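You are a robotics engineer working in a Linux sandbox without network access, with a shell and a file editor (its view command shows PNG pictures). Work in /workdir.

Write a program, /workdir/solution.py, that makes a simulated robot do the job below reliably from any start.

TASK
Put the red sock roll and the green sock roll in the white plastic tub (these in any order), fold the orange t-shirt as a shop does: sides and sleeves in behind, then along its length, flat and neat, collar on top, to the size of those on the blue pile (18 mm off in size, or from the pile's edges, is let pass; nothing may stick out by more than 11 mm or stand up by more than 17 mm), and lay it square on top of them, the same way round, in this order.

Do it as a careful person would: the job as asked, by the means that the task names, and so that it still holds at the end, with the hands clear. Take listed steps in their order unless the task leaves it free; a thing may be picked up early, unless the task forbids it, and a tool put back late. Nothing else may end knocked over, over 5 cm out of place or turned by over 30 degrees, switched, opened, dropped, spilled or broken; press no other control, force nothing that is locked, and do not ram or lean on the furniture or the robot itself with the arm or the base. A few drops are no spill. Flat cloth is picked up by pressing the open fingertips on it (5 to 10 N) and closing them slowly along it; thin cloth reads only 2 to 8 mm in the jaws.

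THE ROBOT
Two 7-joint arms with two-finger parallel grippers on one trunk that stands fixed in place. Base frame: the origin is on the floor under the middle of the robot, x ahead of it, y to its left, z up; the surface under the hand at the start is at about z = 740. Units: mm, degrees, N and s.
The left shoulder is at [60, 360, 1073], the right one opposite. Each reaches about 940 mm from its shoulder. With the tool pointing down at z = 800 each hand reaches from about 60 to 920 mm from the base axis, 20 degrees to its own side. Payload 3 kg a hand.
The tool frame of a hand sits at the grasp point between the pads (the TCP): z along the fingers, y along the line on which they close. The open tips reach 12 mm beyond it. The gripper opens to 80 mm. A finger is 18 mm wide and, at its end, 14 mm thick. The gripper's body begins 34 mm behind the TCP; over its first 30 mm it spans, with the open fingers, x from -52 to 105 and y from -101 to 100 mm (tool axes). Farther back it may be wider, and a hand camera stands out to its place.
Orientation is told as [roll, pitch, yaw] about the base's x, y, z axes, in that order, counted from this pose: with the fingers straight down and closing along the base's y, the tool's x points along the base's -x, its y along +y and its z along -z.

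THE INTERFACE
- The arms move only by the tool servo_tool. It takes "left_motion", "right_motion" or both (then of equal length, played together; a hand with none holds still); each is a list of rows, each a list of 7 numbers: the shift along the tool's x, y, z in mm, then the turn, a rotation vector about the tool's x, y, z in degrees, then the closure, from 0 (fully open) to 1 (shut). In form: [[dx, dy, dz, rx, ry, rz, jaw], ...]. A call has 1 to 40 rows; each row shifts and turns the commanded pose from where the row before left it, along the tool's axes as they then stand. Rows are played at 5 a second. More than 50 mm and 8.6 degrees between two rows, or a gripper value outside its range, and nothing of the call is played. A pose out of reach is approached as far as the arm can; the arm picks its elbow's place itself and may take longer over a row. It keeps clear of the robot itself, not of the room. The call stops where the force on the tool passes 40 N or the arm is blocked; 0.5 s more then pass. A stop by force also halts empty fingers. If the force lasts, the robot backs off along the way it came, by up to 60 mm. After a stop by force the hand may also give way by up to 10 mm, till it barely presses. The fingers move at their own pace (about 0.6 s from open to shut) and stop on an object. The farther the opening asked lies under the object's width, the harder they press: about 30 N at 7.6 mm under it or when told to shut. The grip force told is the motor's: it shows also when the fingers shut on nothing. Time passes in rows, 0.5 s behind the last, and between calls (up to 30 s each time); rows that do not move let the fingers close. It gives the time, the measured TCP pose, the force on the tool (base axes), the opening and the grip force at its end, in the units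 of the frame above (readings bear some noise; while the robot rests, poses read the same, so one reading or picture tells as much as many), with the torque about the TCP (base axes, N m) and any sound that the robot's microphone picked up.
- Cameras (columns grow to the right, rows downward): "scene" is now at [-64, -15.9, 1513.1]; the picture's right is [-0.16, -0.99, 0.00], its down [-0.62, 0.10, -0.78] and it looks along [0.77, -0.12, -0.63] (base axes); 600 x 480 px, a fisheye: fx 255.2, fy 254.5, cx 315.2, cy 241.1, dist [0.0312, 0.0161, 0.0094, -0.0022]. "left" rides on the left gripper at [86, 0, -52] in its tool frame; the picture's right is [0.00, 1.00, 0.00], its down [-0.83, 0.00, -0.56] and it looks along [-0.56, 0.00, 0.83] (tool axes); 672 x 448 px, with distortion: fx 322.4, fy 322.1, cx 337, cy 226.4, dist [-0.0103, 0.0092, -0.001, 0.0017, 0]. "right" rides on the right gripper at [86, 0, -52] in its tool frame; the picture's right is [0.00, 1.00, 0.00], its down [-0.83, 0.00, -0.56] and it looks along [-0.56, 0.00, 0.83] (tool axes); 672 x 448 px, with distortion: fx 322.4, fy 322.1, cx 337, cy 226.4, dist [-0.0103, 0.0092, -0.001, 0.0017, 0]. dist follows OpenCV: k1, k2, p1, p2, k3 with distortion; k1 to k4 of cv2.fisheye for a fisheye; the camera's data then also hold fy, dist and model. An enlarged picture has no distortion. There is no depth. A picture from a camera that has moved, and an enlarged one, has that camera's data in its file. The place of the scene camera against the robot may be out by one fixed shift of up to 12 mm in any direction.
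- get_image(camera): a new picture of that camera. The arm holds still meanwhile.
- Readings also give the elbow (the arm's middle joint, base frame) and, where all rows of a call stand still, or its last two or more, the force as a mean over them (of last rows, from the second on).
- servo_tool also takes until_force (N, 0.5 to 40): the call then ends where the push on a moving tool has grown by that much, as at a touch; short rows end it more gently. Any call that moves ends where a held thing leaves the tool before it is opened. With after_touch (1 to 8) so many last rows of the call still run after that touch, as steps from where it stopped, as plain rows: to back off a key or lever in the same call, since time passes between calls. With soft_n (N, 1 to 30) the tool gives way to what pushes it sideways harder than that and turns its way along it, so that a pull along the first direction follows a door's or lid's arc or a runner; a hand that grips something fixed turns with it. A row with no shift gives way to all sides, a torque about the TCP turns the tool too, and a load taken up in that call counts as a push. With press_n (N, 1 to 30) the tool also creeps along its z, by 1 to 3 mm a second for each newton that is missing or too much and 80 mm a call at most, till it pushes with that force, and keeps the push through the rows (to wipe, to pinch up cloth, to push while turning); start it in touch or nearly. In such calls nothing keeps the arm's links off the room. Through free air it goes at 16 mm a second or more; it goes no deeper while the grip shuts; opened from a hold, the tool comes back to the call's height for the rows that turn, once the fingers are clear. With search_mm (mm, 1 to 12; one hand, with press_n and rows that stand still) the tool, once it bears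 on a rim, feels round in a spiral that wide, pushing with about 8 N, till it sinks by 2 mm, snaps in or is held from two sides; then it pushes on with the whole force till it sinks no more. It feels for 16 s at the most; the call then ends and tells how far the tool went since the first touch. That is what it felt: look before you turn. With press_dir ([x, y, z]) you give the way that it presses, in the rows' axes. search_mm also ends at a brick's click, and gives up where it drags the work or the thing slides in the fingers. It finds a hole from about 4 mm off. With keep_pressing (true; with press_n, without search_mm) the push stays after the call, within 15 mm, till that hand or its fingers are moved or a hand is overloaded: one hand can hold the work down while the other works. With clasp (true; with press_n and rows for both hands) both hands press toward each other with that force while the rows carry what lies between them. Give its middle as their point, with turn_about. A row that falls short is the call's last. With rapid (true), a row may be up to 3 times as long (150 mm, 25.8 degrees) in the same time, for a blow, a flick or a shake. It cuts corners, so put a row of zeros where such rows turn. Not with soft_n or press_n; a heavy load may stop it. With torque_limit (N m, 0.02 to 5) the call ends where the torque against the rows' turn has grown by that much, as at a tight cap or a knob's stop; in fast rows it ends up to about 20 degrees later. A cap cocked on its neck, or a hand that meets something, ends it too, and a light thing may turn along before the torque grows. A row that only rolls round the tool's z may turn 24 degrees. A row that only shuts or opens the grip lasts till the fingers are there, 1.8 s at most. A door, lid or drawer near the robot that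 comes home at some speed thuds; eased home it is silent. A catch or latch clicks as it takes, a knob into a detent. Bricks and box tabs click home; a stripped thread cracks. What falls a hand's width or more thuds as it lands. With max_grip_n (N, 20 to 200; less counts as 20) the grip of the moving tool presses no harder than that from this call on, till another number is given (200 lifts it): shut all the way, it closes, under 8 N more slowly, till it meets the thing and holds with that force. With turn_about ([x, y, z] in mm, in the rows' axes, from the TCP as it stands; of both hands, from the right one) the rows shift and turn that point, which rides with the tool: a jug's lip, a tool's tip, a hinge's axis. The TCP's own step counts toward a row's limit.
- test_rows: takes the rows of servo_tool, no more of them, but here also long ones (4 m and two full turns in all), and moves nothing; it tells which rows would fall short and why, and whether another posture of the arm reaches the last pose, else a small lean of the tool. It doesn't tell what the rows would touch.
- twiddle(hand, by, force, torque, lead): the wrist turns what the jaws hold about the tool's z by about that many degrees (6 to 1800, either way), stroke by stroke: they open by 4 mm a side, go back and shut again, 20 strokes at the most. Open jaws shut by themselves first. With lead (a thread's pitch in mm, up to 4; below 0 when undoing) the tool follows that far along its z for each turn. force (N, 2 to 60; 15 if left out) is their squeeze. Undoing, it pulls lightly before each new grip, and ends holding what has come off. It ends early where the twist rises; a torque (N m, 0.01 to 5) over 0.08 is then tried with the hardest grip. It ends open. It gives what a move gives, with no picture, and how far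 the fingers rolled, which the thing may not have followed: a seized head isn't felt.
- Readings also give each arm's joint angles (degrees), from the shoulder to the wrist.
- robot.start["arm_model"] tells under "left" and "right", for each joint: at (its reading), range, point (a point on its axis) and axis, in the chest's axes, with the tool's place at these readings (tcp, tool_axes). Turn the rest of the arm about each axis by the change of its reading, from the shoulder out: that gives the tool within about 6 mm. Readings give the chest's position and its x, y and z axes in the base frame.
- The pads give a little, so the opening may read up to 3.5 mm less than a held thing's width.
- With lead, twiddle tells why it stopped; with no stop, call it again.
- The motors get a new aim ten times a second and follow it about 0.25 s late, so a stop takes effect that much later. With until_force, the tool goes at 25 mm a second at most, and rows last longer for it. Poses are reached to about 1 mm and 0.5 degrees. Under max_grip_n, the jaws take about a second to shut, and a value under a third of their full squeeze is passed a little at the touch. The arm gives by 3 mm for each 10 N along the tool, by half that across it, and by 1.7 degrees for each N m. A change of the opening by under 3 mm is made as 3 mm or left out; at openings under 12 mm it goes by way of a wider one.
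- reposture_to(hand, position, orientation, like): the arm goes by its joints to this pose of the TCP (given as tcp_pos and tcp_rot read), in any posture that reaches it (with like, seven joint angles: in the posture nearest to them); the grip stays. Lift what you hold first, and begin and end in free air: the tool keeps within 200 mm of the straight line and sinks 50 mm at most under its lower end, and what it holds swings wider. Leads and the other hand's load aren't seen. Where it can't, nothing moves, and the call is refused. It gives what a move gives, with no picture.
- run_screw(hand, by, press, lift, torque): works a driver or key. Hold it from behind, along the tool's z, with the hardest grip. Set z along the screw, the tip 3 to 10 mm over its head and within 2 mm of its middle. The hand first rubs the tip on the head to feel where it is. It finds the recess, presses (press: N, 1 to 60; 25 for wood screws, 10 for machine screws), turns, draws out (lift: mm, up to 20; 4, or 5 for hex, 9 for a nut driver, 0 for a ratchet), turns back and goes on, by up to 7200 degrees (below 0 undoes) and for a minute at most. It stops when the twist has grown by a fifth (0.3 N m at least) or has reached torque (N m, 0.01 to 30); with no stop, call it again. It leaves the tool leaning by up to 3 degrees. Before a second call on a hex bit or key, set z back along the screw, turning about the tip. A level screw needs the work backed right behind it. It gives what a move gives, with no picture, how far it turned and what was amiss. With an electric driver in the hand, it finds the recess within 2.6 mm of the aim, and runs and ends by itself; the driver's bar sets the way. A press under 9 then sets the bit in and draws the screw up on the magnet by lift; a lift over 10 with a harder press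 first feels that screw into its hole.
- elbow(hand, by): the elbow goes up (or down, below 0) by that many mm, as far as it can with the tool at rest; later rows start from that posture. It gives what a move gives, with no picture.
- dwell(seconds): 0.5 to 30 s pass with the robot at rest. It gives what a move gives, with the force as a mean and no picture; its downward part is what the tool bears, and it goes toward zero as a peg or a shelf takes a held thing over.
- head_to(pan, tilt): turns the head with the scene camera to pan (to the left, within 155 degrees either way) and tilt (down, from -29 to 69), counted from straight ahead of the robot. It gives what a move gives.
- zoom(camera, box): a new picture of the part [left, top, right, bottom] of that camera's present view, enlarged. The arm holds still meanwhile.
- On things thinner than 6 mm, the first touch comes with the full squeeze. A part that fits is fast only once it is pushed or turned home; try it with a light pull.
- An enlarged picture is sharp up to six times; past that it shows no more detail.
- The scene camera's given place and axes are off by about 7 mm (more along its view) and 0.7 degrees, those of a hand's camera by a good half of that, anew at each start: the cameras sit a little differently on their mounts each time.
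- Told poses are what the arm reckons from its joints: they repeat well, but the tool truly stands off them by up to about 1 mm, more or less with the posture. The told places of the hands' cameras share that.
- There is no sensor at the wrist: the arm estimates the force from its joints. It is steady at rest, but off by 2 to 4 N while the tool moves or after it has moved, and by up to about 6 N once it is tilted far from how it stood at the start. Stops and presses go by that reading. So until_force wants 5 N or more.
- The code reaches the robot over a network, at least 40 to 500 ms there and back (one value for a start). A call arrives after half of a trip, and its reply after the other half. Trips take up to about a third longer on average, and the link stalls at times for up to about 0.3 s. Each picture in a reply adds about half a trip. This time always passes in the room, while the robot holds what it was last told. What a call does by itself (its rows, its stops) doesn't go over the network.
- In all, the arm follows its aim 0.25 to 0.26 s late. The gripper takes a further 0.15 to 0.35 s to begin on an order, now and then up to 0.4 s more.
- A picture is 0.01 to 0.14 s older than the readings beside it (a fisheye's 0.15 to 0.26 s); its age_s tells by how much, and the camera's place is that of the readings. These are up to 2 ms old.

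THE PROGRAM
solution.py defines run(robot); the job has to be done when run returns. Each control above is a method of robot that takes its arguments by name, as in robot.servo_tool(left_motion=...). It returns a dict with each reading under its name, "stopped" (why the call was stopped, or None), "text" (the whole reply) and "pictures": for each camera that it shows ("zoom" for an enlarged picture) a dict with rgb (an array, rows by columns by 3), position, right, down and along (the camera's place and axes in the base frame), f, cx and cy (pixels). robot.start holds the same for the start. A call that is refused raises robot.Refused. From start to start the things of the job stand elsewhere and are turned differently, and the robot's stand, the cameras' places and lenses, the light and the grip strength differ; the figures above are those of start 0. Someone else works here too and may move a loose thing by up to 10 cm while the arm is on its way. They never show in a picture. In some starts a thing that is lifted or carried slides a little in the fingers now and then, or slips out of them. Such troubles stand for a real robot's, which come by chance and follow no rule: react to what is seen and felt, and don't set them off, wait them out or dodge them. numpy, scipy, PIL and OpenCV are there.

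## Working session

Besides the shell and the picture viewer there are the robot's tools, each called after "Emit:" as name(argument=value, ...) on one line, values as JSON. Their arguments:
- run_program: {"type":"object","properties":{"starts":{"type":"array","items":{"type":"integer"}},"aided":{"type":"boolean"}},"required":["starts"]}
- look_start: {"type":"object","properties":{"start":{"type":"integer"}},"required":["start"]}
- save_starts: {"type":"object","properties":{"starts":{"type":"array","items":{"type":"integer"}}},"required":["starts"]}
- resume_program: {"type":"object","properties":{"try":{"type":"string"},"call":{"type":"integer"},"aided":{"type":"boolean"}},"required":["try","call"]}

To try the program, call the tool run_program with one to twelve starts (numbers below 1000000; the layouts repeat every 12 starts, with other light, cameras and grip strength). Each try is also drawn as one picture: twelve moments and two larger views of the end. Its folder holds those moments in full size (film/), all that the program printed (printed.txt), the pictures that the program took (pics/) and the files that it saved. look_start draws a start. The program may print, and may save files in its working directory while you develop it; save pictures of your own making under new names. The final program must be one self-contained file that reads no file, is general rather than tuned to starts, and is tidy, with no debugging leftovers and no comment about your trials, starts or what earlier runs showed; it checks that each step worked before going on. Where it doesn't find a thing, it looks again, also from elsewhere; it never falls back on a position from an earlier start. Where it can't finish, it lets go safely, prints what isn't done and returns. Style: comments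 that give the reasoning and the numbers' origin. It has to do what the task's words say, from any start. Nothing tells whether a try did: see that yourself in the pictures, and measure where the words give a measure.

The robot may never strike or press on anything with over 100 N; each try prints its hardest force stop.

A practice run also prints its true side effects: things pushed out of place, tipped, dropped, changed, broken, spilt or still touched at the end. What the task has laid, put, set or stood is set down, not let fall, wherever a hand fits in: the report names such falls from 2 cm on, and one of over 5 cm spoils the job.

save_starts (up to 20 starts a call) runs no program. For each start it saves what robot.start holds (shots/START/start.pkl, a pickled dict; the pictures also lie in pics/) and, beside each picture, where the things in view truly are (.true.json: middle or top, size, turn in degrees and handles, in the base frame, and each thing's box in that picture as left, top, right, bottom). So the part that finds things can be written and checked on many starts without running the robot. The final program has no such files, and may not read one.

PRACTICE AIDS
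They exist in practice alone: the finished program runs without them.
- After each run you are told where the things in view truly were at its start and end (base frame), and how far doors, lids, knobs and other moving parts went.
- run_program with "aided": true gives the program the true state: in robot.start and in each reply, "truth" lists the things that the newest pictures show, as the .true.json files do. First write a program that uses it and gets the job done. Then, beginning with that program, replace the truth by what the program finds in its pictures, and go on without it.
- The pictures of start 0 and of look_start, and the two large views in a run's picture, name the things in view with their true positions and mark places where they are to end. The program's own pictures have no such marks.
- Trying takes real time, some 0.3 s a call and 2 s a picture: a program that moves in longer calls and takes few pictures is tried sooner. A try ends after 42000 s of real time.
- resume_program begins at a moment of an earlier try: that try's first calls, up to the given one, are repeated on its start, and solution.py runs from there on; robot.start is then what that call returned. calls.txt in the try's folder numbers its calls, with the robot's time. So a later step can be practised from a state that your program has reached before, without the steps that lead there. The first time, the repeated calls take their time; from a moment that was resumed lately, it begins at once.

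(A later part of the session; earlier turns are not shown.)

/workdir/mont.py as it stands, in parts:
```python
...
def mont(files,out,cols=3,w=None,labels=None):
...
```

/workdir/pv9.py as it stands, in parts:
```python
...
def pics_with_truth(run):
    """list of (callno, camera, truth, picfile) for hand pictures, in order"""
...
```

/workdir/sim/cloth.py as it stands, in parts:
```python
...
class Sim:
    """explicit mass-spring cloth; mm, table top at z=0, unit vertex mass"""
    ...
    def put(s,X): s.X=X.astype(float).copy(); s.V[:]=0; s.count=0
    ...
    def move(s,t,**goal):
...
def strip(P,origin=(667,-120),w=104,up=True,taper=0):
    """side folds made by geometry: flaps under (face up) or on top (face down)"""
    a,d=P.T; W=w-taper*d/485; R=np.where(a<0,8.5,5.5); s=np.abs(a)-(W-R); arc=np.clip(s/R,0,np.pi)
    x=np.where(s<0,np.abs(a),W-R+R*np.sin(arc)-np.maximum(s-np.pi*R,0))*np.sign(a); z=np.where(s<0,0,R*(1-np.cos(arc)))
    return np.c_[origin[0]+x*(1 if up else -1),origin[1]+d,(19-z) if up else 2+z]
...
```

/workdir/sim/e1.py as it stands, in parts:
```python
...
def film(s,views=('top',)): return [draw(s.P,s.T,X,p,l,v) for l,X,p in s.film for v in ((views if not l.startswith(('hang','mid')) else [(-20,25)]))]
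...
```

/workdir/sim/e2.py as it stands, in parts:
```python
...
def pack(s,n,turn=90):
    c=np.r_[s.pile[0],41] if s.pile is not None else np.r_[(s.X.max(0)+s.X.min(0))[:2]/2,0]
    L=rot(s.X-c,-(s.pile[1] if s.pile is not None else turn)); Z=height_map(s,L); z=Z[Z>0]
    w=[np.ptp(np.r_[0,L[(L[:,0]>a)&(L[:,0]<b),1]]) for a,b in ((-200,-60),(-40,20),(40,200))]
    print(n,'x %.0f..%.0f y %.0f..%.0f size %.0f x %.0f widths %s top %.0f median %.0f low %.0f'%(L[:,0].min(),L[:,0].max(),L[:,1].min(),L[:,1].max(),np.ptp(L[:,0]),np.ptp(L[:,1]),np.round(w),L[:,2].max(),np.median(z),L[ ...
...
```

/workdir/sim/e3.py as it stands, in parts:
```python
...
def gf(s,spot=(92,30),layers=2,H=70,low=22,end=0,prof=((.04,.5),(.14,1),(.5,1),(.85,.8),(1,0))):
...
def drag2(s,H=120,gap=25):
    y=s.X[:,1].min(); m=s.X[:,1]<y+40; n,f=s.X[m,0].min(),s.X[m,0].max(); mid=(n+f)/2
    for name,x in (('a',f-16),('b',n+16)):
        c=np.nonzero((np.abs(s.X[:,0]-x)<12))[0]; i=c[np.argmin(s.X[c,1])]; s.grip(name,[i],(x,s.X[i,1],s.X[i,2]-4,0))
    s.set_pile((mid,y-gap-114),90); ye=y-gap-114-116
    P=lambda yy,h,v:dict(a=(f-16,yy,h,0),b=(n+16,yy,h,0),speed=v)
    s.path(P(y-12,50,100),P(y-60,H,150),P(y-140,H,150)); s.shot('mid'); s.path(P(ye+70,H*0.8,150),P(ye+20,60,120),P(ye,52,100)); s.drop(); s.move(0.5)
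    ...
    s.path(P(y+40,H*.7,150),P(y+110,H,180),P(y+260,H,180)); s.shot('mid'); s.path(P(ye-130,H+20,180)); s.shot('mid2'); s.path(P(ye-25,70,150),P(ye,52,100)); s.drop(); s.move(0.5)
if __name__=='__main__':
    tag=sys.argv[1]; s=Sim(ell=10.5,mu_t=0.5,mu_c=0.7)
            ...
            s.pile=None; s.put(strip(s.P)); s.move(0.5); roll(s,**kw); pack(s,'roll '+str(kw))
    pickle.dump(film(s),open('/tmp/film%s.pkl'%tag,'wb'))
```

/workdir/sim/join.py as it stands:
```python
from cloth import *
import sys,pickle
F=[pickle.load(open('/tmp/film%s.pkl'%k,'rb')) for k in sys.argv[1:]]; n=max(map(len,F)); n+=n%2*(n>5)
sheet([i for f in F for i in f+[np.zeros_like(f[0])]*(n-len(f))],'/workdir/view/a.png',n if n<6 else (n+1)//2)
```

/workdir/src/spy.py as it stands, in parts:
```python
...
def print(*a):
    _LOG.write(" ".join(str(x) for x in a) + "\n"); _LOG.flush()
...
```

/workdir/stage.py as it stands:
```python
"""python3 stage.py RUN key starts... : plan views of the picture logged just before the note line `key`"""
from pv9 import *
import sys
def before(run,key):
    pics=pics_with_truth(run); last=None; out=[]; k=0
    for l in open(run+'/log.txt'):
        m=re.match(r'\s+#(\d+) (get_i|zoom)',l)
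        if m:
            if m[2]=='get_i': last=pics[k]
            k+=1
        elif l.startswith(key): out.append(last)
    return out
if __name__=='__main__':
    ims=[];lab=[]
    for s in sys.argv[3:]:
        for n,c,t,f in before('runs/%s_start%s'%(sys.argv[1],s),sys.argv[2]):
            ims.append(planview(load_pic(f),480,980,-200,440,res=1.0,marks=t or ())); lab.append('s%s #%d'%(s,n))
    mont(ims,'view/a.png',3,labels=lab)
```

```bash
cd /workdir/sim && cat > e4.py <<'E'
from e3 import *
TRI=((.05,.3),(.2,.8),(.4,1),(.5,1),(.7,.72),(.9,.28),(1,0))
if __name__=='__main__':
    tag=sys.argv[1]; s=Sim(ell=10.5,mu_t=0.5,mu_c=0.7)
    V={'a':[dict(spot=(75,15),layers=1,H=110),dict(spot=(75,15),layers=1,H=150,prof=TRI),dict(spot=(75,15),layers=1,H=190,prof=TRI),dict(spot=(88,20),layers=1,H=150,prof=TRI)],
       'b':[dict(spot=(88,20),H=110),dict(spot=(88,20),H=150,prof=TRI),dict(spot=(88,20),H=190,prof=TRI),dict(spot=(92,36),H=170,prof=TRI)]}[tag]
    for kw in V:
        s.pile=None; s.put(strip(s.P,up=False)); s.move(0.5); gf(s,**kw); s.film.pop(-1); kw.pop('prof',0); pack(s,str(kw)); drag2(s,H=130); s.film.pop(-1); pack(s,'on')
    pickle.dump(film(s),open('/tmp/film%s.pkl'%tag,'wb'))
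E
(python3 e4.py a > /tmp/a.txt 2>&1 & python3 e4.py b > /tmp/b.txt 2>&1; wait; cat /tmp/a.txt /tmp/b.txt; python3 join.py a b)
```

```text
[[-72.83333333   7.33333333]]
{'spot': (75, 15), 'layers': 1, 'H': 110} x -117..117 y -106..106 size 233 x 213 widths [207. 208. 213.] top 58 median 23 low 2
on x -110..140 y -109..123 size 250 x 232 widths [211. 222. 228.] top 42 median 22 low -33
[[-72.83333333   7.33333333]]
{'spot': (75, 15), 'layers': 1, 'H': 150} x -121..121 y -109..109 size 242 x 219 widths [208. 208. 219.] top 48 median 20 low 2
on x -114..124 y -120..103 size 238 x 223 widths [210. 221. 222.] top 54 median 18 low -21
[[-72.83333333   7.33333333]]
{'spot': (75, 15), 'layers': 1, 'H': 190} x -116..116 y -104..104 size 231 x 209 widths [208. 208. 208.] top 75 median 16 low 2
on x -113..123 y -123..102 size 237 x 225 widths [211. 218. 221.] top 66 median 19 low -19
[[-88.66666667  14.66666667]]
{'spot': (88, 20), 'layers': 1, 'H': 150} x -119..119 y -104..104 size 238 x 209 widths [208. 209. 208.] top 44 median 18 low 2
on x -115..128 y -109..102 size 243 x 211 widths [209. 208. 209.] top 34 median 18 low -21
[[ -88.66666667   14.66666667]
 [-120.33333333   29.33333333]]
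{'spot': (88, 20), 'H': 110} x -112..112 y -106..106 size 225 x 212 widths [211. 211. 208.] top 53 median 26 low 2
on x -115..114 y -111..103 size 229 x 214 widths [212. 210. 207.] top 46 median 23 low -14
[[ -88.66666667   14.66666667]
 [-120.33333333   29.33333333]]
{'spot': (88, 20), 'H': 150} x -116..116 y -105..105 size 232 x 211 widths [208. 209. 211.] top 41 median 25 low 2
on x -116..123 y -110..110 size 239 x 219 widths [208. 207. 219.] top 33 median 19 low -14
[[ -88.66666667   14.66666667]
 [-120.33333333   29.33333333]]
{'spot': (88, 20), 'H': 190} x -115..115 y -110..110 size 230 x 220 widths [208. 208. 219.] top 50 median 26 low 2
on x -115..116 y -120..104 size 231 x 224 widths [207. 210. 224.] top 43 median 24 low -9
[[ -85.26315789   37.30769231]
 [-123.15789474   55.96153846]]
{'spot': (92, 36), 'H': 170} x -110..110 y -105..105 size 220 x 209 widths [208. 209. 209.] top 50 median 22 low 2
on x -112..116 y -104..104 size 228 x 208 widths [207. 206. 208.] top 35 median 18 low -10
```

View /workdir/view/a.png

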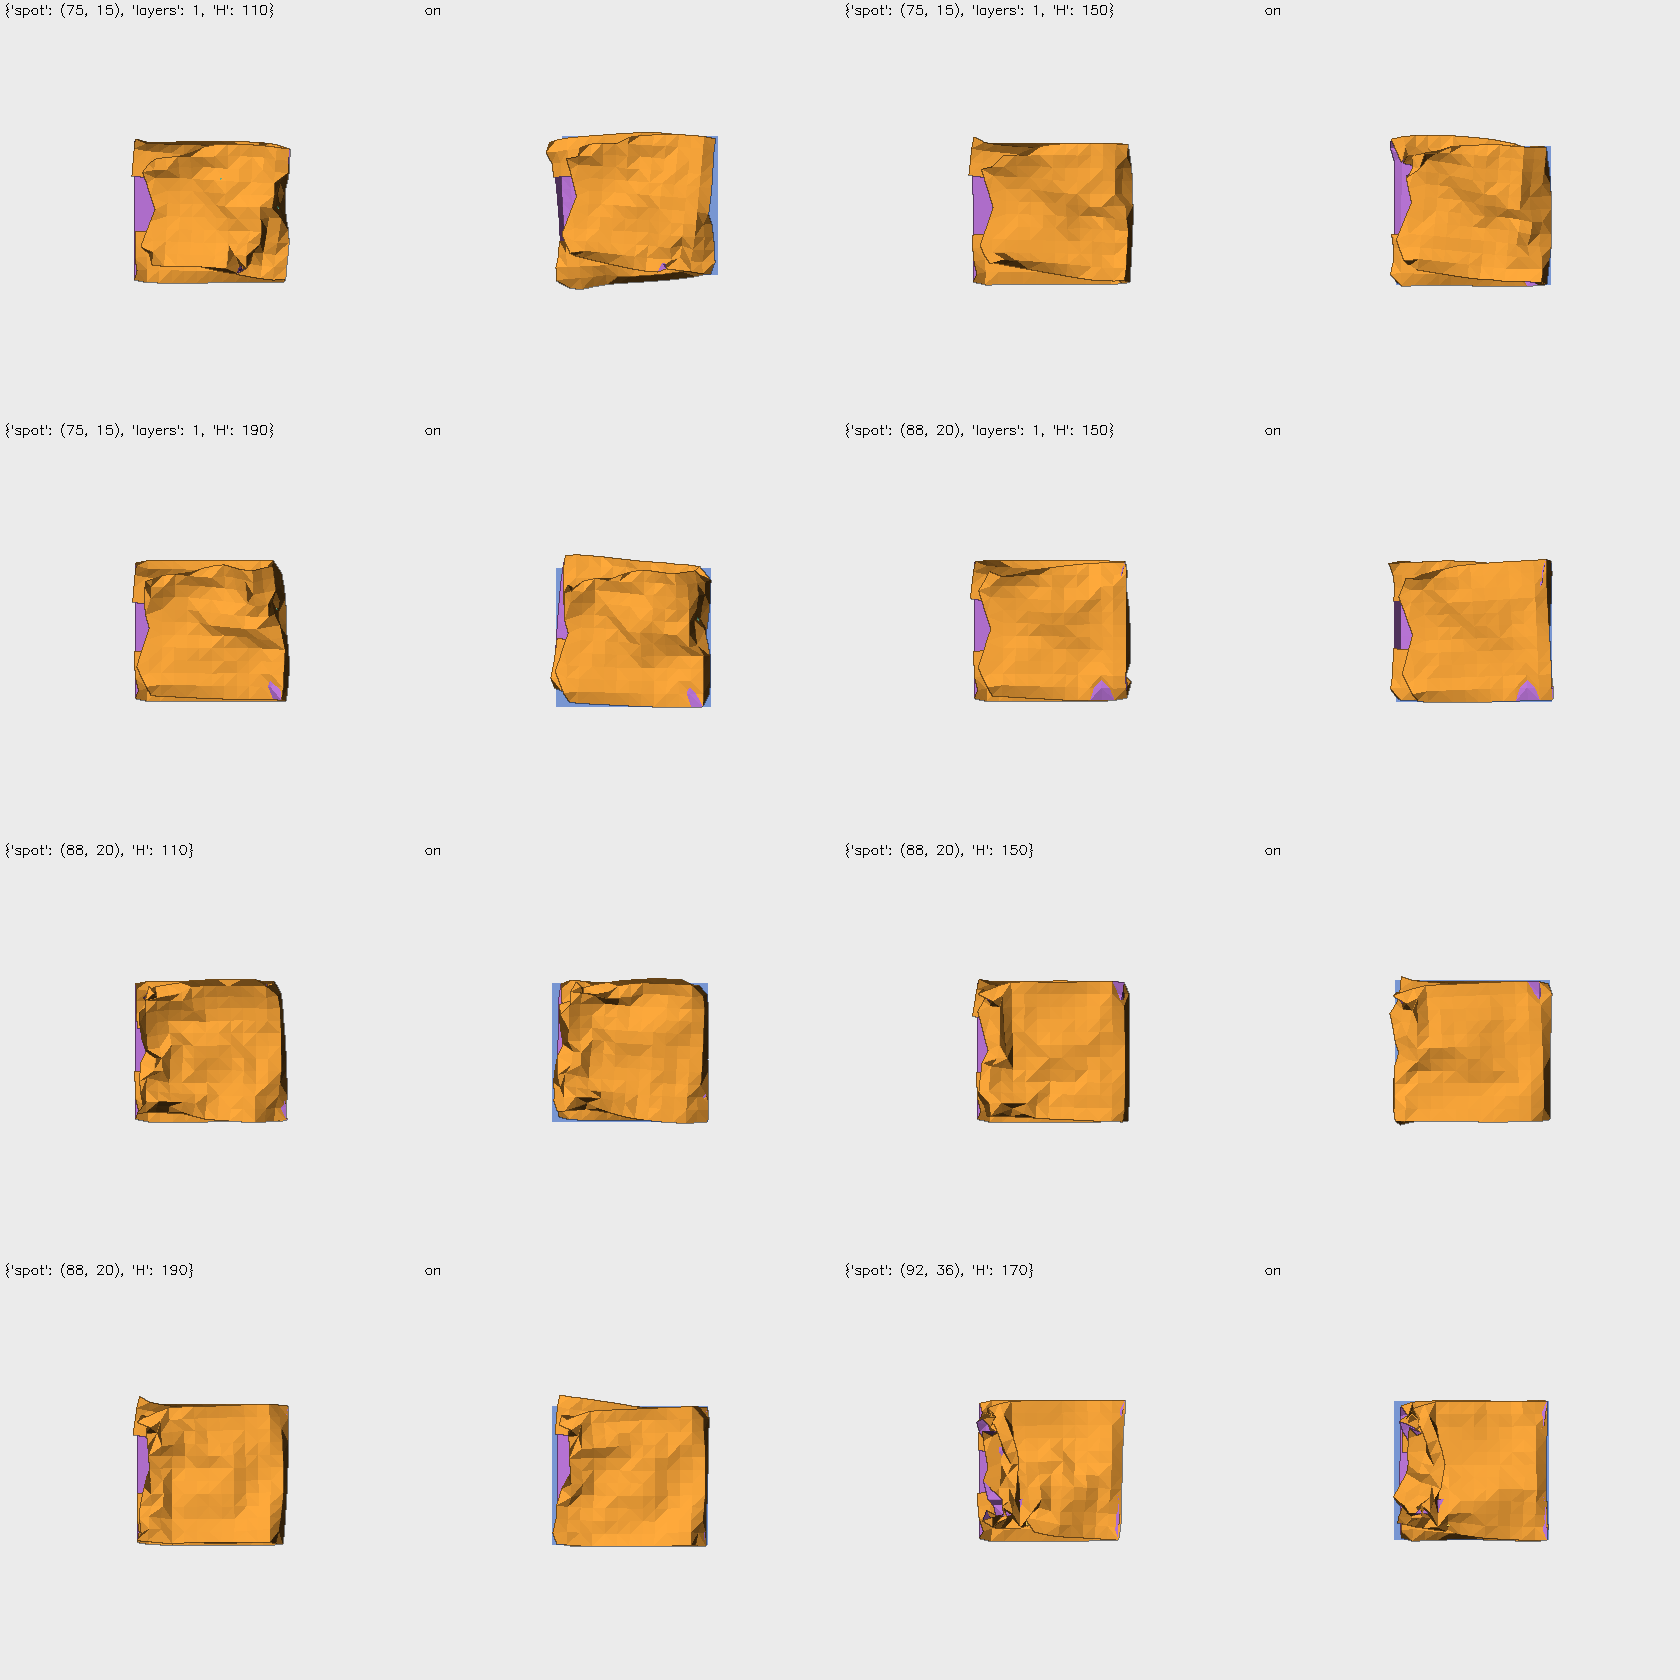

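```bash
cd /workdir && sed -n 1,233p src/c_vision.py
```

```text
# ---------------------------------------------------------------- seeing
# Pictures are redrawn as plans: views from straight above of a level plane, GRID mm to a pixel,
# with the far side up and the robot's left on the left.

GRID = 1.5
PLAN_X = 1270.0 - GRID * np.arange(560)
PLAN_Y = 750.0 - GRID * np.arange(1060)


def project(picture, points):
    """Column and row at which points of the base frame appear in a picture."""
    d = np.asarray(points, float) - picture["position"]
    depth = np.maximum(d @ picture["along"], 1e-6)
    x, y = d @ picture["right"] / depth, d @ picture["down"] / depth
    if picture.get("model") == "fisheye":
        r = np.hypot(x, y) + 1e-9
        t, k = np.arctan(r), picture["dist"]
        s = t * (1 + k[0] * t ** 2 + k[1] * t ** 4 + k[2] * t ** 6 + k[3] * t ** 8) / r
        x, y = x * s, y * s
    elif "dist" in picture:
        k1, k2, p1, p2, k3 = picture["dist"]
        r2 = np.minimum(x * x + y * y, 4.0)
        s = 1 + k1 * r2 + k2 * r2 ** 2 + k3 * r2 ** 3
        x, y = (x * s + 2 * p1 * x * y + p2 * (r2 + 2 * x * x), y * s + p1 * (r2 + 2 * y * y) + 2 * p2 * x * y)
    return picture["cx"] + picture["f"] * x, picture["cy"] + picture.get("fy", picture["f"]) * y


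def to_base(rows, columns):
    return np.stack([PLAN_X[0] - GRID * np.asarray(rows), PLAN_Y[0] - GRID * np.asarray(columns)], -1)


def to_plan(points):
    """Column and row in a plan of flat points."""
    points = np.asarray(points, float)
    return np.stack([(PLAN_Y[0] - points[..., 1]) / GRID, (PLAN_X[0] - points[..., 0]) / GRID], -1)


def plan(picture, z, layer):
    """A layer (an array the size of the picture) redrawn on the level plane at height z."""
    grid = np.stack(np.broadcast_arrays(PLAN_X[:, None], PLAN_Y[None, :], z), -1).astype(np.float32)
    u, v = project(picture, grid)
    return cv2.remap(layer, u.astype(np.float32), v.astype(np.float32), cv2.INTER_LINEAR)


def unhidden(picture):
    """Pixels of a hand camera that its own open fingers, low on both sides, cannot cover."""
    v, u = np.indices(picture["rgb"].shape[:2])
    down, aside = (v - picture["cy"]) / picture["f"], np.abs(u - picture["cx"]) / picture["f"]
    return (down < 0.245) | (aside < 0.32) | (aside > 0.4 + down)


def tints(picture):
    """Log red/green, log blue/green and log brightness, each less that of the wooden top.

    Ratios do not change in a shadow, and taking the wood's off removes the camera's colour cast.
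    """
    logs = np.log(cv2.GaussianBlur(picture["rgb"], (0, 0), 0.7).astype(np.float32) + 3)
    t = np.dstack([logs[..., 0] - logs[..., 1], logs[..., 2] - logs[..., 1], logs[..., 1]])
    # The wood is sought among the pixels that show the plane of the top within the arms' reach.
    # Under all casts its ratios lie near 0.22 and -0.33, so the search starts there.
    u, v = project(picture, np.mgrid[560:1100:6, -450:350:6, TABLE:TABLE + 1].reshape(3, -1).T)
    seen = (u >= 0) & (u < t.shape[1]) & (v >= 0) & (v < t.shape[0])
    some, wood = t[v[seen].astype(int), u[seen].astype(int)], np.array([0.22, -0.33, 4.8])
    for spread in (0.13, 0.09, 0.06):
        near = (np.abs(some[:, :2] - wood[:2]).max(1) < spread) & (some[:, 2] > 4.0)
        if near.sum() > 50:
            wood = np.median(some[near], axis=0)
    return t - wood.astype(np.float32)


def coloured(picture, colour):
    """Mask of a colour. The bounds lie about half way between its tints and the wood's (0, 0)."""
    red, blue, light = np.moveaxis(tints(picture), -1, 0)
    if colour == "orange":                    # tints about (0.16, -0.41)
        mask = (red - blue > 0.27) & (blue < -0.14) & (red > -0.02) & (red < 0.45) & (light > -2.0)
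    elif colour == "red":                     # (0.73, 0.23)
        mask = (red > 0.42) & (light > -1.8)
    elif colour == "green":                   # (-0.66, -0.15)
        mask = (red < -0.3) & (blue < 0.12) & (red + blue < -0.35) & (light > -1.8)
    elif colour == "blue":                    # (-0.48, 0.6), against grey as well
        mask = (blue - red > 0.72) & (blue > 0.35)
    elif colour == "wood":
        mask = (np.abs(red) < 0.13) & (np.abs(blue) < 0.14) & (light > -1.0)
    else:                                     # white or grey, (-0.2, 0.25)
        mask = (blue - red > 0.2) & (blue - red < 0.72) & (blue > 0.08) & (light > -1.6)
    return mask.astype(np.float32)


def patches(mask, least):
    """The connected patches of a plan mask with at least that area (mm2), largest first."""
    count, labels, stats, _ = cv2.connectedComponentsWithStats(mask.astype(np.uint8), connectivity=4)
    order = sorted(range(1, count), key=lambda k: -stats[k, cv2.CC_STAT_AREA])
    return [labels == k for k in order if stats[k, cv2.CC_STAT_AREA] * GRID ** 2 >= least]


def points_of(mask):
    return to_base(*np.nonzero(mask))


def opened(mask, size):
    disc = cv2.getStructuringElement(cv2.MORPH_ELLIPSE, (size, size))
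    return cv2.morphologyEx(mask.astype(np.uint8), cv2.MORPH_OPEN, disc) > 0


def box_round(points, top):
    middle, (a, b), turn = cv2.minAreaRect(points.astype(np.float32))
    return Box(middle, wrap(turn if a >= b else turn + 90, 180), max(a, b) + GRID, min(a, b) + GRID, top)


# colour, the lowest and highest level of its outline, its top, and its rough length and width
THINGS = {
    "red sock roll": ("red", 754.0, 770.0, 785.0, 66.0, 46.0),
    "green sock roll": ("green", 754.0, 770.0, 785.0, 66.0, 46.0),
    "tub": ("grey", 750.0, 785.0, 785.0, 182.0, 129.0),
    "basket": ("grey", 750.0, 800.0, 800.0, 310.0, 234.0),
    "pile": ("blue", 750.0, 776.0, 781.0, 226.0, 205.0),
    "full pile": ("blue", 750.0, 790.0, 781.0, 240.0, 214.0),
}
# What lies in or on a thing belongs to its footprint.
CONTENTS = {"basket": ("orange",), "tub": ("red", "green"), "full pile": ("orange",)}


def find_box(picture, name, left_edge=np.inf):
    """The footprint of a thing that is wholly in view, or None.

    Redrawn at its top's height, a thing's sides smear toward the camera; redrawn at its foot's,
    away from it. What both plans share is the footprint. Past the table's left edge lies the room,
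    which is as grey as the basket.
    """
    colour, low, high, top, length, width = THINGS[name]
    mask, clear = coloured(picture, colour), unhidden(picture).astype(np.float32)
    for content in CONTENTS.get(name, ()):
        mask = np.maximum(mask, cv2.dilate(coloured(picture, content), np.ones((5, 5))))
    shared = (plan(picture, low, mask * clear) > 0.5) & (plan(picture, high, mask * clear) > 0.5) & (PLAN_Y < left_edge)
    unseen = np.minimum(plan(picture, low, clear), plan(picture, high, clear)) < 0.5
    unseen = cv2.dilate(unseen.astype(np.uint8), np.ones((5, 5))) > 0
    for patch in patches(opened(binary_fill_holes(shared), 19 if name == "basket" else 3), 0.45 * length * width):
        box = box_round(points_of(patch), top)
        # A thing that touches the edge of the view may be cut off, so its size must fit closely.
        allowed = 0.06 if (patch & unseen).any() else 0.15 if name == "basket" else 0.25
        if max(abs(box.length / length - 1), abs(box.width / width - 1)) < allowed:
            return box
    return None


def table_edges(picture):
    """The least x and the greatest y of the top, as far as the picture shows it."""
    top = points_of(patches(opened(plan(picture, TABLE, coloured(picture, "wood")) > 0.5, 7), 0.0)[0])
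    return np.percentile(top[:, 0], 0.3) - GRID, np.percentile(top[:, 1], 99.85) + GRID


def remounted(picture, error):
    """The picture's camera data corrected by a mount error (shift in mm, turn in degrees; tool axes)."""
    tool = picture["tool"]
    turn = tool @ Rotation.from_rotvec(error[3:], degrees=True).as_matrix() @ tool.T
    return dict(picture, position=picture["position"] + tool @ error[:3],
                **{axis: turn @ picture[axis] for axis in ("right", "down", "along")})


def wood_grain(picture):
    """The grain of the bare top in the plan, and where it can be trusted."""
    t = tints(picture)
    bare = (np.abs(t[..., :2]).max(-1) < 0.16) & unhidden(picture)
    bare = cv2.morphologyEx(bare.astype(np.uint8), cv2.MORPH_CLOSE, np.ones((3, 3)))
    light = plan(picture, TABLE, np.ascontiguousarray(t[..., 2]))
    trusted = cv2.erode((plan(picture, TABLE, bare.astype(np.float32)) > 0.9).astype(np.uint8), np.ones((13, 13)))
    return (cv2.GaussianBlur(light, (0, 0), 0.8) - cv2.GaussianBlur(light, (0, 0), 4.0)) * trusted, trusted


def grain_matches(first, second, half=22, search=18):
    """Pairs of flat points that show the same spot of grain in two plans, with how sharply they fit."""
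    (grain, trusted), (other, also) = first, second
    share = cv2.blur((trusted & also).astype(np.float32), (2 * half + 1, 2 * half + 1))
    edge, pairs = half + search, []
    for i in range(edge, share.shape[0] - edge, half):
        for j in range(edge, share.shape[1] - edge, half):
            if share[i, j] < 0.9:
                continue
            score = cv2.matchTemplate(other[i - edge:i + edge + 1, j - edge:j + edge + 1],
                                      grain[i - half:i + half + 1, j - half:j + half + 1], cv2.TM_CCORR_NORMED)
            r, c = np.unravel_index(np.argmax(score), score.shape)
            if score[r, c] < 0.4 or min(r, c) == 0 or max(r, c) == 2 * search:
                continue
            # A parabola through the peak gives its place between pixels and its sharpness.
            before, after = np.array([score[r - 1, c], score[r, c - 1]]), np.array([score[r + 1, c], score[r, c + 1]])
            bend = 2 * score[r, c] - before - after + 1e-6
            shift = np.array([r, c]) - search + (after - before) / (2 * bend)
            pairs.append((to_base(i, j), to_base(i + shift[0], j + shift[1]), np.sqrt(bend)))
    return pairs


def mount_errors(pictures):
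    """Each hand camera's error on its mount, from views of the top with the wrists turned differently.

    The told places are off by about 4 mm and 0.4 degrees, which is over 10 mm on the table. The
    true mounts are those with which all views put each spot of grain in the same place.
    """
    part = {"left": slice(0, 6), "right": slice(6, 12)}
    likely = np.tile([4.0] * 3 + [0.4] * 3, 2)
    errors = np.zeros(12)
    for search in (18, 5):
        views = [remounted(p, errors[part[p["hand"]]]) for p in pictures]
        grains = [wood_grain(v) for v in views]
        links = []
        for a in range(len(views)):
            for b in range(a):
                pairs = grain_matches(grains[a], grains[b], search=search)
                if pairs:
                    here, there, weight = map(np.array, zip(*pairs))
                    rays = [(np.c_[flat, np.full(len(flat), TABLE)] - views[k]["position"]) @ camera_axes(views[k])
                            for k, flat in ((a, here), (b, there))]
                    links.append((a, b, *rays, weight))
        if not links:
            break

        def misfit(trial):
            cameras = [remounted(p, trial[part[p["hand"]]]) for p in pictures]
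            rest = [(on_table(cameras[a], ra) - on_table(cameras[b], rb)) * w * 3 for a, b, ra, rb, w in links]
            return np.concatenate([r.ravel() for r in rest] + [trial / likely])

        errors = least_squares(misfit, errors, loss="cauchy" if search < 10 else "soft_l1", x_scale=likely).x
    return {hand: errors[part[hand]] for hand in HANDS}


def camera_axes(picture):
    return np.stack([picture["right"], picture["down"], picture["along"]], 1)


def on_table(picture, rays):
    rays = rays @ camera_axes(picture).T
    return picture["position"][:2] + rays[:, :2] * ((TABLE - picture["position"][2]) / rays[:, 2:])
```

```bash
cd /workdir && cat src/spy.py fake.py show.py pv9.py; tail -12 runs/013_start8/log.txt | cut -c1-150; sed -n 18,45p runs/013_start1/log.txt | cut -c1-130
```

```text
import time as _time, json as _json
_LOG = open("log.txt", "a"); _ST = open("state.jsonl", "a")
def print(*a):
    _LOG.write(" ".join(str(x) for x in a) + "\n"); _LOG.flush()
np.set_printoptions(precision=1, suppress=True, linewidth=200)
PEEK = globals().get("PEEK", False)
_CELL = []
_init = Cell.__init__
def _init2(self, robot):
    _init(self, robot); _CELL.append(self)
Cell.__init__ = _init2
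def _box(b): return [list(map(float, b.middle)), float(b.turn), float(b.length), float(b.width), float(b.top)]
def _dump(n):
    if _CELL:
        c = _CELL[-1]
        _ST.write(_json.dumps(dict(n=n, errors={h: list(map(float, e)) for h, e in c.errors.items()}, boxes={k: _box(b) for k, b in c.boxes.items()},
            home={k: _box(b) for k, b in getattr(c, "home", {}).items()}, front=None if c.front is None else float(c.front), left_edge=float(min(c.left_edge, 9999)), lane=float(getattr(c, "lane", 0) or 0),
            yaw={h: float(v) for h, v in c.arms.yaw.items()}, opening={h: float(v) for h, v in c.arms.opening.items()})) + "\n"); _ST.flush()
def restore(robot, s):
    c = Cell(robot); c.errors = {h: np.array(e) for h, e in s["errors"].items()}; c.boxes = {k: Box(*b) for k, b in s["boxes"].items()}
    c.home = {k: Box(*b) for k, b in s["home"].items()}; c.front = s["front"]; c.left_edge = s.get("left_edge", 9999); c.lane = s["lane"]; c.arms.yaw = s["yaw"]; c.arms.opening = s["opening"]
    robot._n = s["n"]
    return c
def peek(cell, box=(165, 70, 465, 370)):
    cell.robot.zoom(camera="scene", box=list(box))
class Spy:
    def __init__(self, robot):
        self._r = robot; self.start = robot.start; self.Refused = robot.Refused; self._t = robot.start["time"]; self._n = 0; self._w = _time.time()
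    def __getattr__(self, name):
        def call(**k):
            _dump(self._n)
            r = getattr(self._r, name)(**k); self._n += 1
            s = "  #%d %s t=%.1f(+%.1f) w=%.0f" % (self._n, name[:5], r.get("time", self._t), r.get("time", self._t) - self._t, _time.time() - self._w); self._t = r.get("time", self._t)
            if name == "servo_tool":
                s += " %dr " % len(k.get("left_motion") or k.get("right_motion")) + " ".join(n for n in k if "motion" not in n)
                for h in HANDS:
                    if h + "_motion" in k:
                        s += " %s%s%s w%.1f F%s" % (h[0].upper(), np.round(r[h + "_tcp_pos"]).astype(int), np.round(r[h + "_tcp_rot"]).astype(int), r[h + "_width"], np.round(r[h + "_ft_force"]).astype(int)) + " e%s" % np.round(r[h + "_elbow"]).astype(int)
                s += " " + " ".join(l[:170] for l in r["text"].split("\n") if not l.startswith(("time", "left_", "right_", "chest", "head", "left joints", "right joints", "truth", "stops so far")))
            elif name in ("elbow", "reposture_to"):
                h = k["hand"]; s += " %s %s%s e%s q%s " % (h, np.round(r[h + "_tcp_pos"]).astype(int), np.round(r[h + "_tcp_rot"]).astype(int), np.round(r[h + "_elbow"]).astype(int), np.round(r[h + "_joint angles"]).astype(int))
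                s += " ".join(l[:170] for l in r["text"].split("\n") if not l.startswith(("time", "left_", "right_", "chest", "head", "left joints", "right joints", "truth", "stops so far")))
            elif name in ("get_image", "zoom"):
                s += " " + k["camera"]
                for t in r.get("truth") or []:
                    if "orange" in t.get("name", "") and t["lies_open"] != 0.19: s += " TRUTH %s top %d open %.2f" % (np.array(t["own_corners"] + [t["neck"]]).astype(int).tolist(), t["top_z"], t["lies_open"]) + (" CORNERS %s" % np.array(t["corners"]).astype(int).tolist() if t["lies_open"] < 0.65 else "")
                    if "blue" in t.get("name", "") and t["centre"][2] > 765: s += " BLUE %s %s" % (t["centre"][:2], t["yaw"])
            print(s)
            if PEEK and name == "servo_tool" and not set(k) & {"press_n"} and any(0.8 < r[h + "_width"] < 14 and r[h + "_tcp_pos"][2] > 880 for h in HANDS):
                self.zoom(camera="scene", box=[165, 70, 465, 370])
            return r
        return call
_run = run
def run(robot):
    spy = Spy(robot)
    try:
        if robot.start['time'] == 0 and globals().get("HEAD", True): spy.head_to(pan=3, tilt=35)
        _run(spy)
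    except Exception:
        import traceback; print(traceback.format_exc()); raise
    finally:
        _dump(spy._n)
"""kinematic stand-in for the robot, with drawn pictures: checks code paths and reach only"""
import sys, glob, pickle, numpy as np, cv2, kin
from scipy.spatial.transform import Rotation as Rot
from layouts import L
def load(tail):
    g={}; src=''.join(open(f).read() for f in sorted(glob.glob('/workdir/src/[a-y]_*.py')))+(open('/workdir/src/starts.py').read()+open(tail).read() if tail else '')
    open('/tmp/sol.py','w').write(src); exec(compile(src,'/tmp/sol.py','exec'),g); return g
DOWN=np.diag([-1.,1,-1])
class Fake:
    class Refused(Exception): pass
    def __init__(s,g,n,ik=True):
        s.g=g; s.start=pickle.load(open(f'/workdir/shots/{n}/start.pkl','rb')); s.ik=ik
        s.p={h:np.array(s.start[h+'_tcp_pos'],float) for h in('left','right')}; s.R={h:DOWN.copy() for h in s.p}; s.w={h:80. for h in s.p}; s.q={h:None for h in s.p}
        B=g['Box']; l=dict(L[n]); l.setdefault('pile',(678,-334,-90))
        s.box={'pile':B(l['pile'][:2],l['pile'][2]+90,226,205,781),'basket':B(l['basket'][:2],l['basket'][2]+90,310,234,800),'tub':B(l['tub'][:2],l['tub'][2],182,129,785)}
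        s.edge=l['pile'][1]+910; s.shirt=s.box['basket'].middle+np.array([[-90,-70],[90,-70],[90,70],[-90,70]]); s.z=780; s.t=0; s.grip=4.0
    def reply(s):
        r={'stopped':None,'text':'','time':s.t}
        for h in s.p:
            r[h+'_tcp_pos']=s.p[h].copy(); r[h+'_tcp_rot']=Rot.from_matrix(s.R[h]@DOWN).as_euler('xyz',degrees=True); r[h+'_width']=s.w[h]; r[h+'_ft_force']=[0,0,0]; r[h+'_elbow']=[0,0,0]
        return r
    def servo_tool(s,left_motion=None,right_motion=None,**k):
        M={h:m for h,m in(('left',left_motion),('right',right_motion)) if m}; n=len(next(iter(M.values()))); assert n<=40 and all(len(m)==n for m in M.values())
        for i in range(n):
            for h,m in M.items():
                r=np.array(m[i]); assert np.linalg.norm(r[:3])<=50 and np.linalg.norm(r[3:6])<=8.6,(h,r)
                s.p[h]=s.p[h]+s.R[h]@r[:3]; s.R[h]=s.R[h]@Rot.from_rotvec(r[3:6],degrees=True).as_matrix(); s.w[h]=max(80*(1-r[6]),s.grip)
                if s.ik and np.abs(r[:6]).max()>0.01:
                    s.q[h],e,a,_=kin.ik(h,s.p[h],s.R[h],s.q[h],it=22)
                    if e>3 or a>2: print('  !! IK',h,np.round(s.p[h]),np.round(Rot.from_matrix(s.R[h]@DOWN).as_euler('xyz',degrees=True)),'err %.0f %.0f'%(e,a),np.round(s.q[h]))
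                P=s.p[h]+s.g['BODY']@s.R[h].T
                c=min([P[:,2].min()-740]+[np.maximum(b.gap(P),P[:,2]-b.top).min() for b in s.box.values()])
                if c<3: print('  !! body',h,np.round(s.p[h]),'%.0f'%c)
            d=np.linalg.norm(s.p['left']-s.p['right'])
            if d<250 and not getattr(s,'close',0): print('  !! hands %.0f'%d,np.round(s.p['left']),np.round(s.p['right']))
        s.t+=n*0.2+1.0
        return s.reply()
    def elbow(s,**k): return s.reply()
    def reposture_to(s,**k): return s.reply()
    def get_image(s,camera):
        R=s.R[camera]; pic=dict(position=s.p[camera]+R@[86,0,-52],right=R@[0,1,0],down=R@[-.829,0,-.559],along=R@[-.559,0,.829],f=322.,cx=337.,cy=226.)
        im=np.full((448,672,3),60,np.uint8)
        def poly(P,z,c):
            P=np.asarray(P,float); P=np.vstack([np.linspace(a,b,12) for a,b in zip(P,np.roll(P,-1,0))]); Q=np.c_[P,np.full(len(P),z)]
            Q=Q[(Q-pic['position'])@pic['along']>20]
            if len(Q)>2: cv2.fillPoly(im,[np.round(np.clip(np.stack(s.g['project'](pic,Q),1),-5000,5000)*16).astype(np.int32)],c,cv2.LINE_AA,4)
        poly([[530,s.edge],[1370,s.edge],[1370,s.edge-1200],[530,s.edge-1200]],740,(160,128,92))
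        for n,c in(('pile',(70,92,122)),('basket',(130,128,120)),('tub',(190,188,176))):
            for z in np.linspace(745,s.box[n].top,5): poly(s.box[n].corners(),z,c)
        poly(s.shirt,s.z,(210,143,66)); pic['rgb']=im; s.last=im
        return dict(s.reply(),pictures={camera:pic})
def stage(g,f):
    half=g['NECK']+g['SHOULDER']+g['CUFF']+[(187,200),(180,260),(180,g['LENGTH'])]; full=np.array(half+g['mirrored'](half),float); Lie=g['Lie']
    def after(name,fn,before=None):
        old=g[name]
        def new(*a,**k):
            print('>>',name,'t=%.0f'%f.t)
            if before: before(*a)
            r=old(*a,**k); fn(*a); return r
        g[name]=new
    def put(P,z=743): f.shirt=P; f.z=z
    g['mount_errors']=lambda p:{h:np.zeros(6) for h in f.p}; g['put_socks_away']=lambda c:c.find('tub','right')
    y=f.box['basket'].middle[1]-117
    oc=g['carry']
    def carry(cell,*l,**k):
        if f.z==780: put(np.array([[650,y-330],[740,y-200],[700,y-60],[580,y-100]]))
        return oc(cell,*l,**k)
    g['carry']=carry
    after('take_end',lambda *a:0,lambda *a:put(np.array([[690,130],[700,-50],[600,-200],[590,0]])))
    after('lay_diagonal',lambda c,y:put(Lie((612,y-142),38).at(full)))
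    after('spread',lambda c,*a:put(Lie((745,c.lane-257),88).at(np.clip(full,(-999,0),(130,999)))))
    after('fold_near_side',lambda c,*a:put(Lie((667,c.lane-257),90).at(np.clip(full,(-105,0),(999,999)))))
    after('fold_far_side',lambda *a:put(np.c_[np.minimum(f.shirt[:,0],772),f.shirt[:,1]]))
    after('fold_onto_pile',lambda *a:(put(f.box['pile'].moved(f.box['pile'].middle,f.box['pile'].turn).corners(),795),setattr(f,'close',0)),lambda *a:setattr(f,'close',1))
    g['Sight'].ring=lambda *a:0.08; g['peek']=lambda *a:0
    sl=g['Cell'].slide
    def slide(self,name,hand,goal,contact,within):
        print('>> slide',name,np.round(goal.middle),'t=%.0f'%f.t); full=name; name=name.split()[-1]
        if np.linalg.norm(goal.middle-self.boxes[full].middle)<within: return self.boxes[full]
        keep=f.box.pop(name); fd=self.find
        def find(*a): 
            if name=='pile' and f.z>790: f.shirt=f.shirt+goal.middle-keep.middle
            f.box[name]=keep.moved(goal.middle,goal.turn); del self.find; return fd(*a)
        self.find=find; return sl(self,full,hand,goal,contact,within)
    g['Cell'].slide=slide
if __name__=='__main__':
    np.set_printoptions(precision=1,suppress=True,linewidth=200)
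    for n in map(int,sys.argv[2:]):
        print('=====',n); g=load(sys.argv[1] if sys.argv[1]!='-' else None); f=Fake(g,n); stage(g,f)
        try: g['run'](f)
        except KeyError as e: print('KeyError',e); cv2.imwrite('/workdir/view/m.png',f.last[...,::-1])
        print('t=%.0f'%f.t)
from pv9 import *
import sys
def show(run,first=0,last=999,cols=2,out='view/a.png',res=0.9,box=(470,960,-230,430)):
    ims=[];lab=[]
    for n,c,t,f in pics_with_truth('runs/'+run):
        if not first<=n<=last: continue
        if c in('zoom','scene'):
            im=Image.open(f).convert('RGB'); h=int((box[1]-box[0])/res); ims.append(np.array(im.resize((int(im.width*h/im.height),h))))
        else: ims.append(planview(load_pic(f),*box,res=res,marks=t or ()))
        lab.append('%s #%d %s'%(run,n,c))
    return ims,lab
if __name__=='__main__':
    ims,lab=show(sys.argv[1],*map(int,sys.argv[2:4])); mont(ims,'view/a.png',3 if len(ims)>4 else 2,labels=lab)
from planview import *
from mont import mont
import re,glob,ast
def pics_with_truth(run):
    """list of (callno, camera, truth, picfile) for hand pictures, in order"""
    files=sorted(f for f in glob.glob(run+'/pics/*.png') if not os.path.basename(f).startswith('000'))
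    out=[];k=0
    for l in open(run+'/log.txt'):
        m=re.match(r'\s+#(\d+) (get_i|zoom)\S* \S+ w=\d+ (\w+)(?:.*?( TRUTH (\[.*?\]\])))?',l)
        if m:
            out.append((int(m[1]),m[3] if m[2]!='zoom' else 'zoom',ast.literal_eval(m[5]) if m[5] else None,files[k])); k+=1
    return out
if __name__=='__main__':
    ims=[];lab=[]
    for s in (0,1,2,4,5,6,8,9):
        for n,c,t,f in pics_with_truth('runs/009_start%d'%s):
            if c=='left' and t and 850<max(p[2] for p in t)<920:
                ims.append(planview(load_pic(f),520,860,-300,200,res=0.8,marks=t)); lab.append('%d #%d'%(s,n)); break
    mont(ims,'view/a.png',3,labels=lab)
  #153 get_i t=350.5(+0.0) w=5870 left TRUTH [[796, -205, 752], [728, -384, 791], [778, -427, 773], [771, -261, 787], [823, -327, 784]] top 817 open 0
  #154 servo t=351.7(+1.2) w=5873 2r  L[ 674  330 1116][ 0 16  0] w79.7 F[-2  2 -2] e[ 262  425 1321] 
  #155 get_i t=351.7(+0.0) w=5874 left TRUTH [[796, -205, 752], [728, -384, 791], [778, -427, 773], [771, -261, 787], [823, -327, 784]] top 817 open 0
  #156 servo t=353.5(+1.8) w=5877 5r  L[ 672  130 1114][0 6 0] w79.7 F[-2  2 -2] e[ 279  368 1315] 
  #157 get_i t=353.5(+0.0) w=5879 left TRUTH [[796, -205, 752], [728, -384, 791], [778, -427, 773], [771, -261, 787], [823, -327, 784]] top 817 open 0
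  #158 servo t=354.7(+1.2) w=5881 2r  L[ 673  130 1114][ 0 16  0] w79.7 F[-3  1 -3] e[ 309  353 1284] 
  #159 get_i t=354.7(+0.0) w=5882 left TRUTH [[796, -205, 752], [728, -384, 791], [778, -427, 773], [771, -261, 787], [823, -327, 784]] top 817 open 0
  #160 servo t=357.3(+2.6) w=5888 9r  L[ 671  529 1115][0 6 0] w79.7 F[-2 -1 -3] e[ 217  474 1336] 
  #161 get_i t=357.3(+0.0) w=5889 left TRUTH [[796, -205, 752], [728, -384, 791], [778, -427, 773], [771, -261, 787], [823, -327, 784]] top 817 open 0
  #162 servo t=358.7(+1.4) w=5892 2r  L[ 673  531 1115][ 0 16  0] w79.7 F[-3  0 -2] e[ 257  478 1305] 
  #163 get_i t=358.7(+0.0) w=5893 left TRUTH [[796, -205, 752], [728, -384, 791], [778, -427, 773], [771, -261, 787], [823, -327, 784]] top 817 open 0
TROUBLE the full pile was not found
  #17 servo t=34.9(+2.3) w=120 3r  R[ 667 -330 1115][  0 -14   0] w80.0 F[ 0 -1  0] e[ 151 -356 1387] 
  #18 get_i t=34.9(+0.0) w=122 right BLUE [685.0, -374.0] -83.0
  #19 servo t=36.8(+1.9) w=127 3r  R[ 671 -330 1115][0 6 0] w80.0 F[ 0 -1 -1] e[ 214 -359 1361] 
  #20 get_i t=36.8(+0.0) w=128 right BLUE [685.0, -374.0] -83.0
  #21 servo t=40.5(+3.7) w=139 13r  R[ 653 -122  877][  0  12 105] w80.0 F[-1 -1  1] e[ 289 -303 1299] 
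  #22 get_i t=40.5(+0.0) w=141 right BLUE [685.0, -374.0] -83.0
  #23 servo t=42.6(+2.1) w=148 2r  R[ 662 -162  816][  0  26 105] w76.0 F[ 0 -1 -1] e[ 310 -280 1268] 
  #24 servo t=45.3(+2.7) w=157 6r until_force R[ 664 -163  768][ -1  26 105] w75.8 F[-2 -1  4] e[ 326 -274 1242] 
  #25 servo t=46.7(+1.4) w=162 1r  R[ 663 -163  764][  1  26 106] w0.0 F[1 0 0] e[ 328 -273 1238] 
  #26 servo t=48.2(+1.5) w=168 4r  R[ 661 -163  865][  1  26 106] w0.0 F[ 0 -1 -2] e[ 291 -286 1292] 
  #27 servo t=51.1(+2.9) w=175 10r  R[ 792 -286 1062][   0   25 -174] w80.0 F[ 0 -1 -1] e[ 260 -396 1328] 
  #28 get_i t=51.1(+0.0) w=177 right BLUE [685.0, -374.0] -83.0
  #29 servo t=57.0(+5.9) w=190 23r  R[ 671 -173 1115][0 6 0] w80.0 F[-1  0 -2] e[ 237 -324 1345] 
  #30 get_i t=57.0(+0.0) w=191 right BLUE [685.0, -374.0] -83.0
  #31 servo t=58.6(+1.6) w=196 2r  R[ 674 -173 1114][ 0 16  0] w80.0 F[-2  0 -1] e[ 276 -318 1314] 
  #32 get_i t=58.6(+0.0) w=197 right BLUE [685.0, -374.0] -83.0
  #33 servo t=60.6(+2.0) w=202 4r  R[ 671 -330 1114][1 6 0] w80.0 F[ 1  2 -1] e[ 216 -361 1360] 
  #34 get_i t=60.6(+0.0) w=203 right BLUE [685.0, -374.0] -83.0
  #35 servo t=62.3(+1.7) w=207 2r  R[ 673 -330 1116][ 0 16  0] w80.0 F[ 0  0 -2] e[ 254 -361 1336] 
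  #36 get_i t=62.3(+0.0) w=209 right BLUE [685.0, -374.0] -83.0
  #37 servo t=64.4(+2.1) w=215 5r  R[ 671 -130 1116][0 6 0] w80.0 F[ 0 -2 -2] e[ 248 -310 1335] 
  #38 get_i t=64.4(+0.0) w=216 right BLUE [685.0, -374.0] -83.0
  #39 servo t=66.0(+1.6) w=221 2r  R[ 673 -131 1115][ 0 16  0] w80.0 F[-1  0 -1] e[ 285 -302 1303] 
  #40 get_i t=66.0(+0.0) w=223 right BLUE [685.0, -374.0] -83.0
  #41 servo t=69.1(+3.1) w=230 9r  R[ 672 -530 1114][0 6 0] w80.0 F[-1  0  0] e[ 231 -407 1347] 
  #42 get_i t=69.1(+0.0) w=233 right BLUE [685.0, -374.0] -83.0
  #43 servo t=70.7(+1.6) w=237 2r  R[ 673 -530 1114][ 0 16  0] w80.0 F[-2  0 -2] e[ 266 -417 1320] 
  #44 get_i t=70.7(+0.0) w=239 right BLUE [685.0, -374.0] -83.0
```

```bash
cd /workdir && cat > t_fail.py <<'E'
from packet import *
ims=[];lab=[]
for run,ns in (('runs/013_start1',(22,30,38)),('runs/013_start8',(141,143,145))):
    P=pics_with_truth(run); print([ (n,c) for n,c,t,f in P][-22:])
    for n,c,t,f in P:
        if n in ns: ims.append(np.array(Image.open(f).convert('RGB'))); lab.append('%s #%d'%(run,n))
mont(ims,'view/a.png',3,labels=lab)
E
python3 t_fail.py; grep -n "#13[0-9] \|#14[0-3] " runs/013_start8/log.txt | cut -c1-140
```

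```text
[(168, 'left'), (170, 'left'), (172, 'left'), (174, 'left'), (176, 'left'), (178, 'right'), (180, 'right'), (182, 'right'), (184, 'right'), (186, 'right'), (188, 'right'), (190, 'right'), (192, 'right'), (194, 'right'), (196, 'left'), (198, 'left'), (200, 'left'), (202, 'left'), (204, 'left'), (206, 'left'), (208, 'right'), (209, 'zoom')]
[(101, 'zoom'), (103, 'right'), (109, 'right'), (116, 'zoom'), (120, 'right'), (122, 'right'), (124, 'right'), (131, 'left'), (137, 'right'), (139, 'right'), (141, 'right'), (143, 'right'), (145, 'right'), (147, 'right'), (149, 'right'), (151, 'right'), (153, 'left'), (155, 'left'), (157, 'left'), (159, 'left'), (161, 'left'), (163, 'left')]
137:  #130 servo t=327.3(+2.9) w=5679 8r  L[ 672  399 1114][0 6 0] w79.7 F[-3  2 -2] e[ 214  436 1350] 
138:  #131 get_i t=327.3(+0.0) w=5680 left TRUTH [[770, -105, 753], [726, -294, 791], [781, -331, 773], [751, -169, 787], [812, -226, 788]] 
139:  #132 servo t=330.5(+3.2) w=5688 12r  R[ 659 -106  866][ 0 25 94] w80.0 F[2 0 0] e[ 338 -326 1240] 
140:  #133 servo t=332.2(+1.7) w=5717 6r  R[ 658 -104  762][ 0 25 94] w80.0 F[0 0 0] e[ 363 -317 1186] 
141:  #134 servo t=334.3(+2.1) w=5779 7r  R[ 684 -201  763][ 0 25 96] w80.0 F[ 0  2 -1] e[ 360 -366 1202] 
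142:  #135 servo t=335.1(+0.8) w=5797 1r  R[ 679 -191  762][ 0 25 96] w80.0 F[0 0 0] e[ 360 -360 1202] 
143:  #136 servo t=338.6(+3.5) w=5832 15r  R[ 672 -318 1114][0 6 0] w80.0 F[0 1 0] e[ 222 -399 1354] 
144:  #137 get_i t=338.6(+0.0) w=5833 right TRUTH [[796, -205, 752], [728, -384, 791], [778, -427, 773], [771, -261, 787], [823, -327, 784]]
145:  #138 servo t=339.8(+1.2) w=5836 2r  R[ 674 -318 1114][ 0 16  0] w80.0 F[0 1 0] e[ 261 -405 1326] 
146:  #139 get_i t=339.8(+0.0) w=5837 right TRUTH [[796, -205, 752], [728, -384, 791], [778, -427, 773], [771, -261, 787], [823, -327, 784]]
147:  #140 servo t=341.0(+1.2) w=5840 2r  R[ 671 -329 1114][0 6 0] w80.0 F[ 0  1 -1] e[ 219 -400 1355] 
148:  #141 get_i t=341.0(+0.0) w=5841 right TRUTH [[796, -205, 752], [728, -384, 791], [778, -427, 773], [771, -261, 787], [823, -327, 784]]
149:  #142 servo t=342.4(+1.4) w=5843 2r  R[ 673 -331 1115][ 0 16  0] w80.0 F[-1  0  0] e[ 259 -412 1327] 
150:  #143 get_i t=342.4(+0.0) w=5845 right TRUTH [[796, -205, 752], [728, -384, 791], [778, -427, 773], [771, -261, 787], [823, -327, 784]]
```

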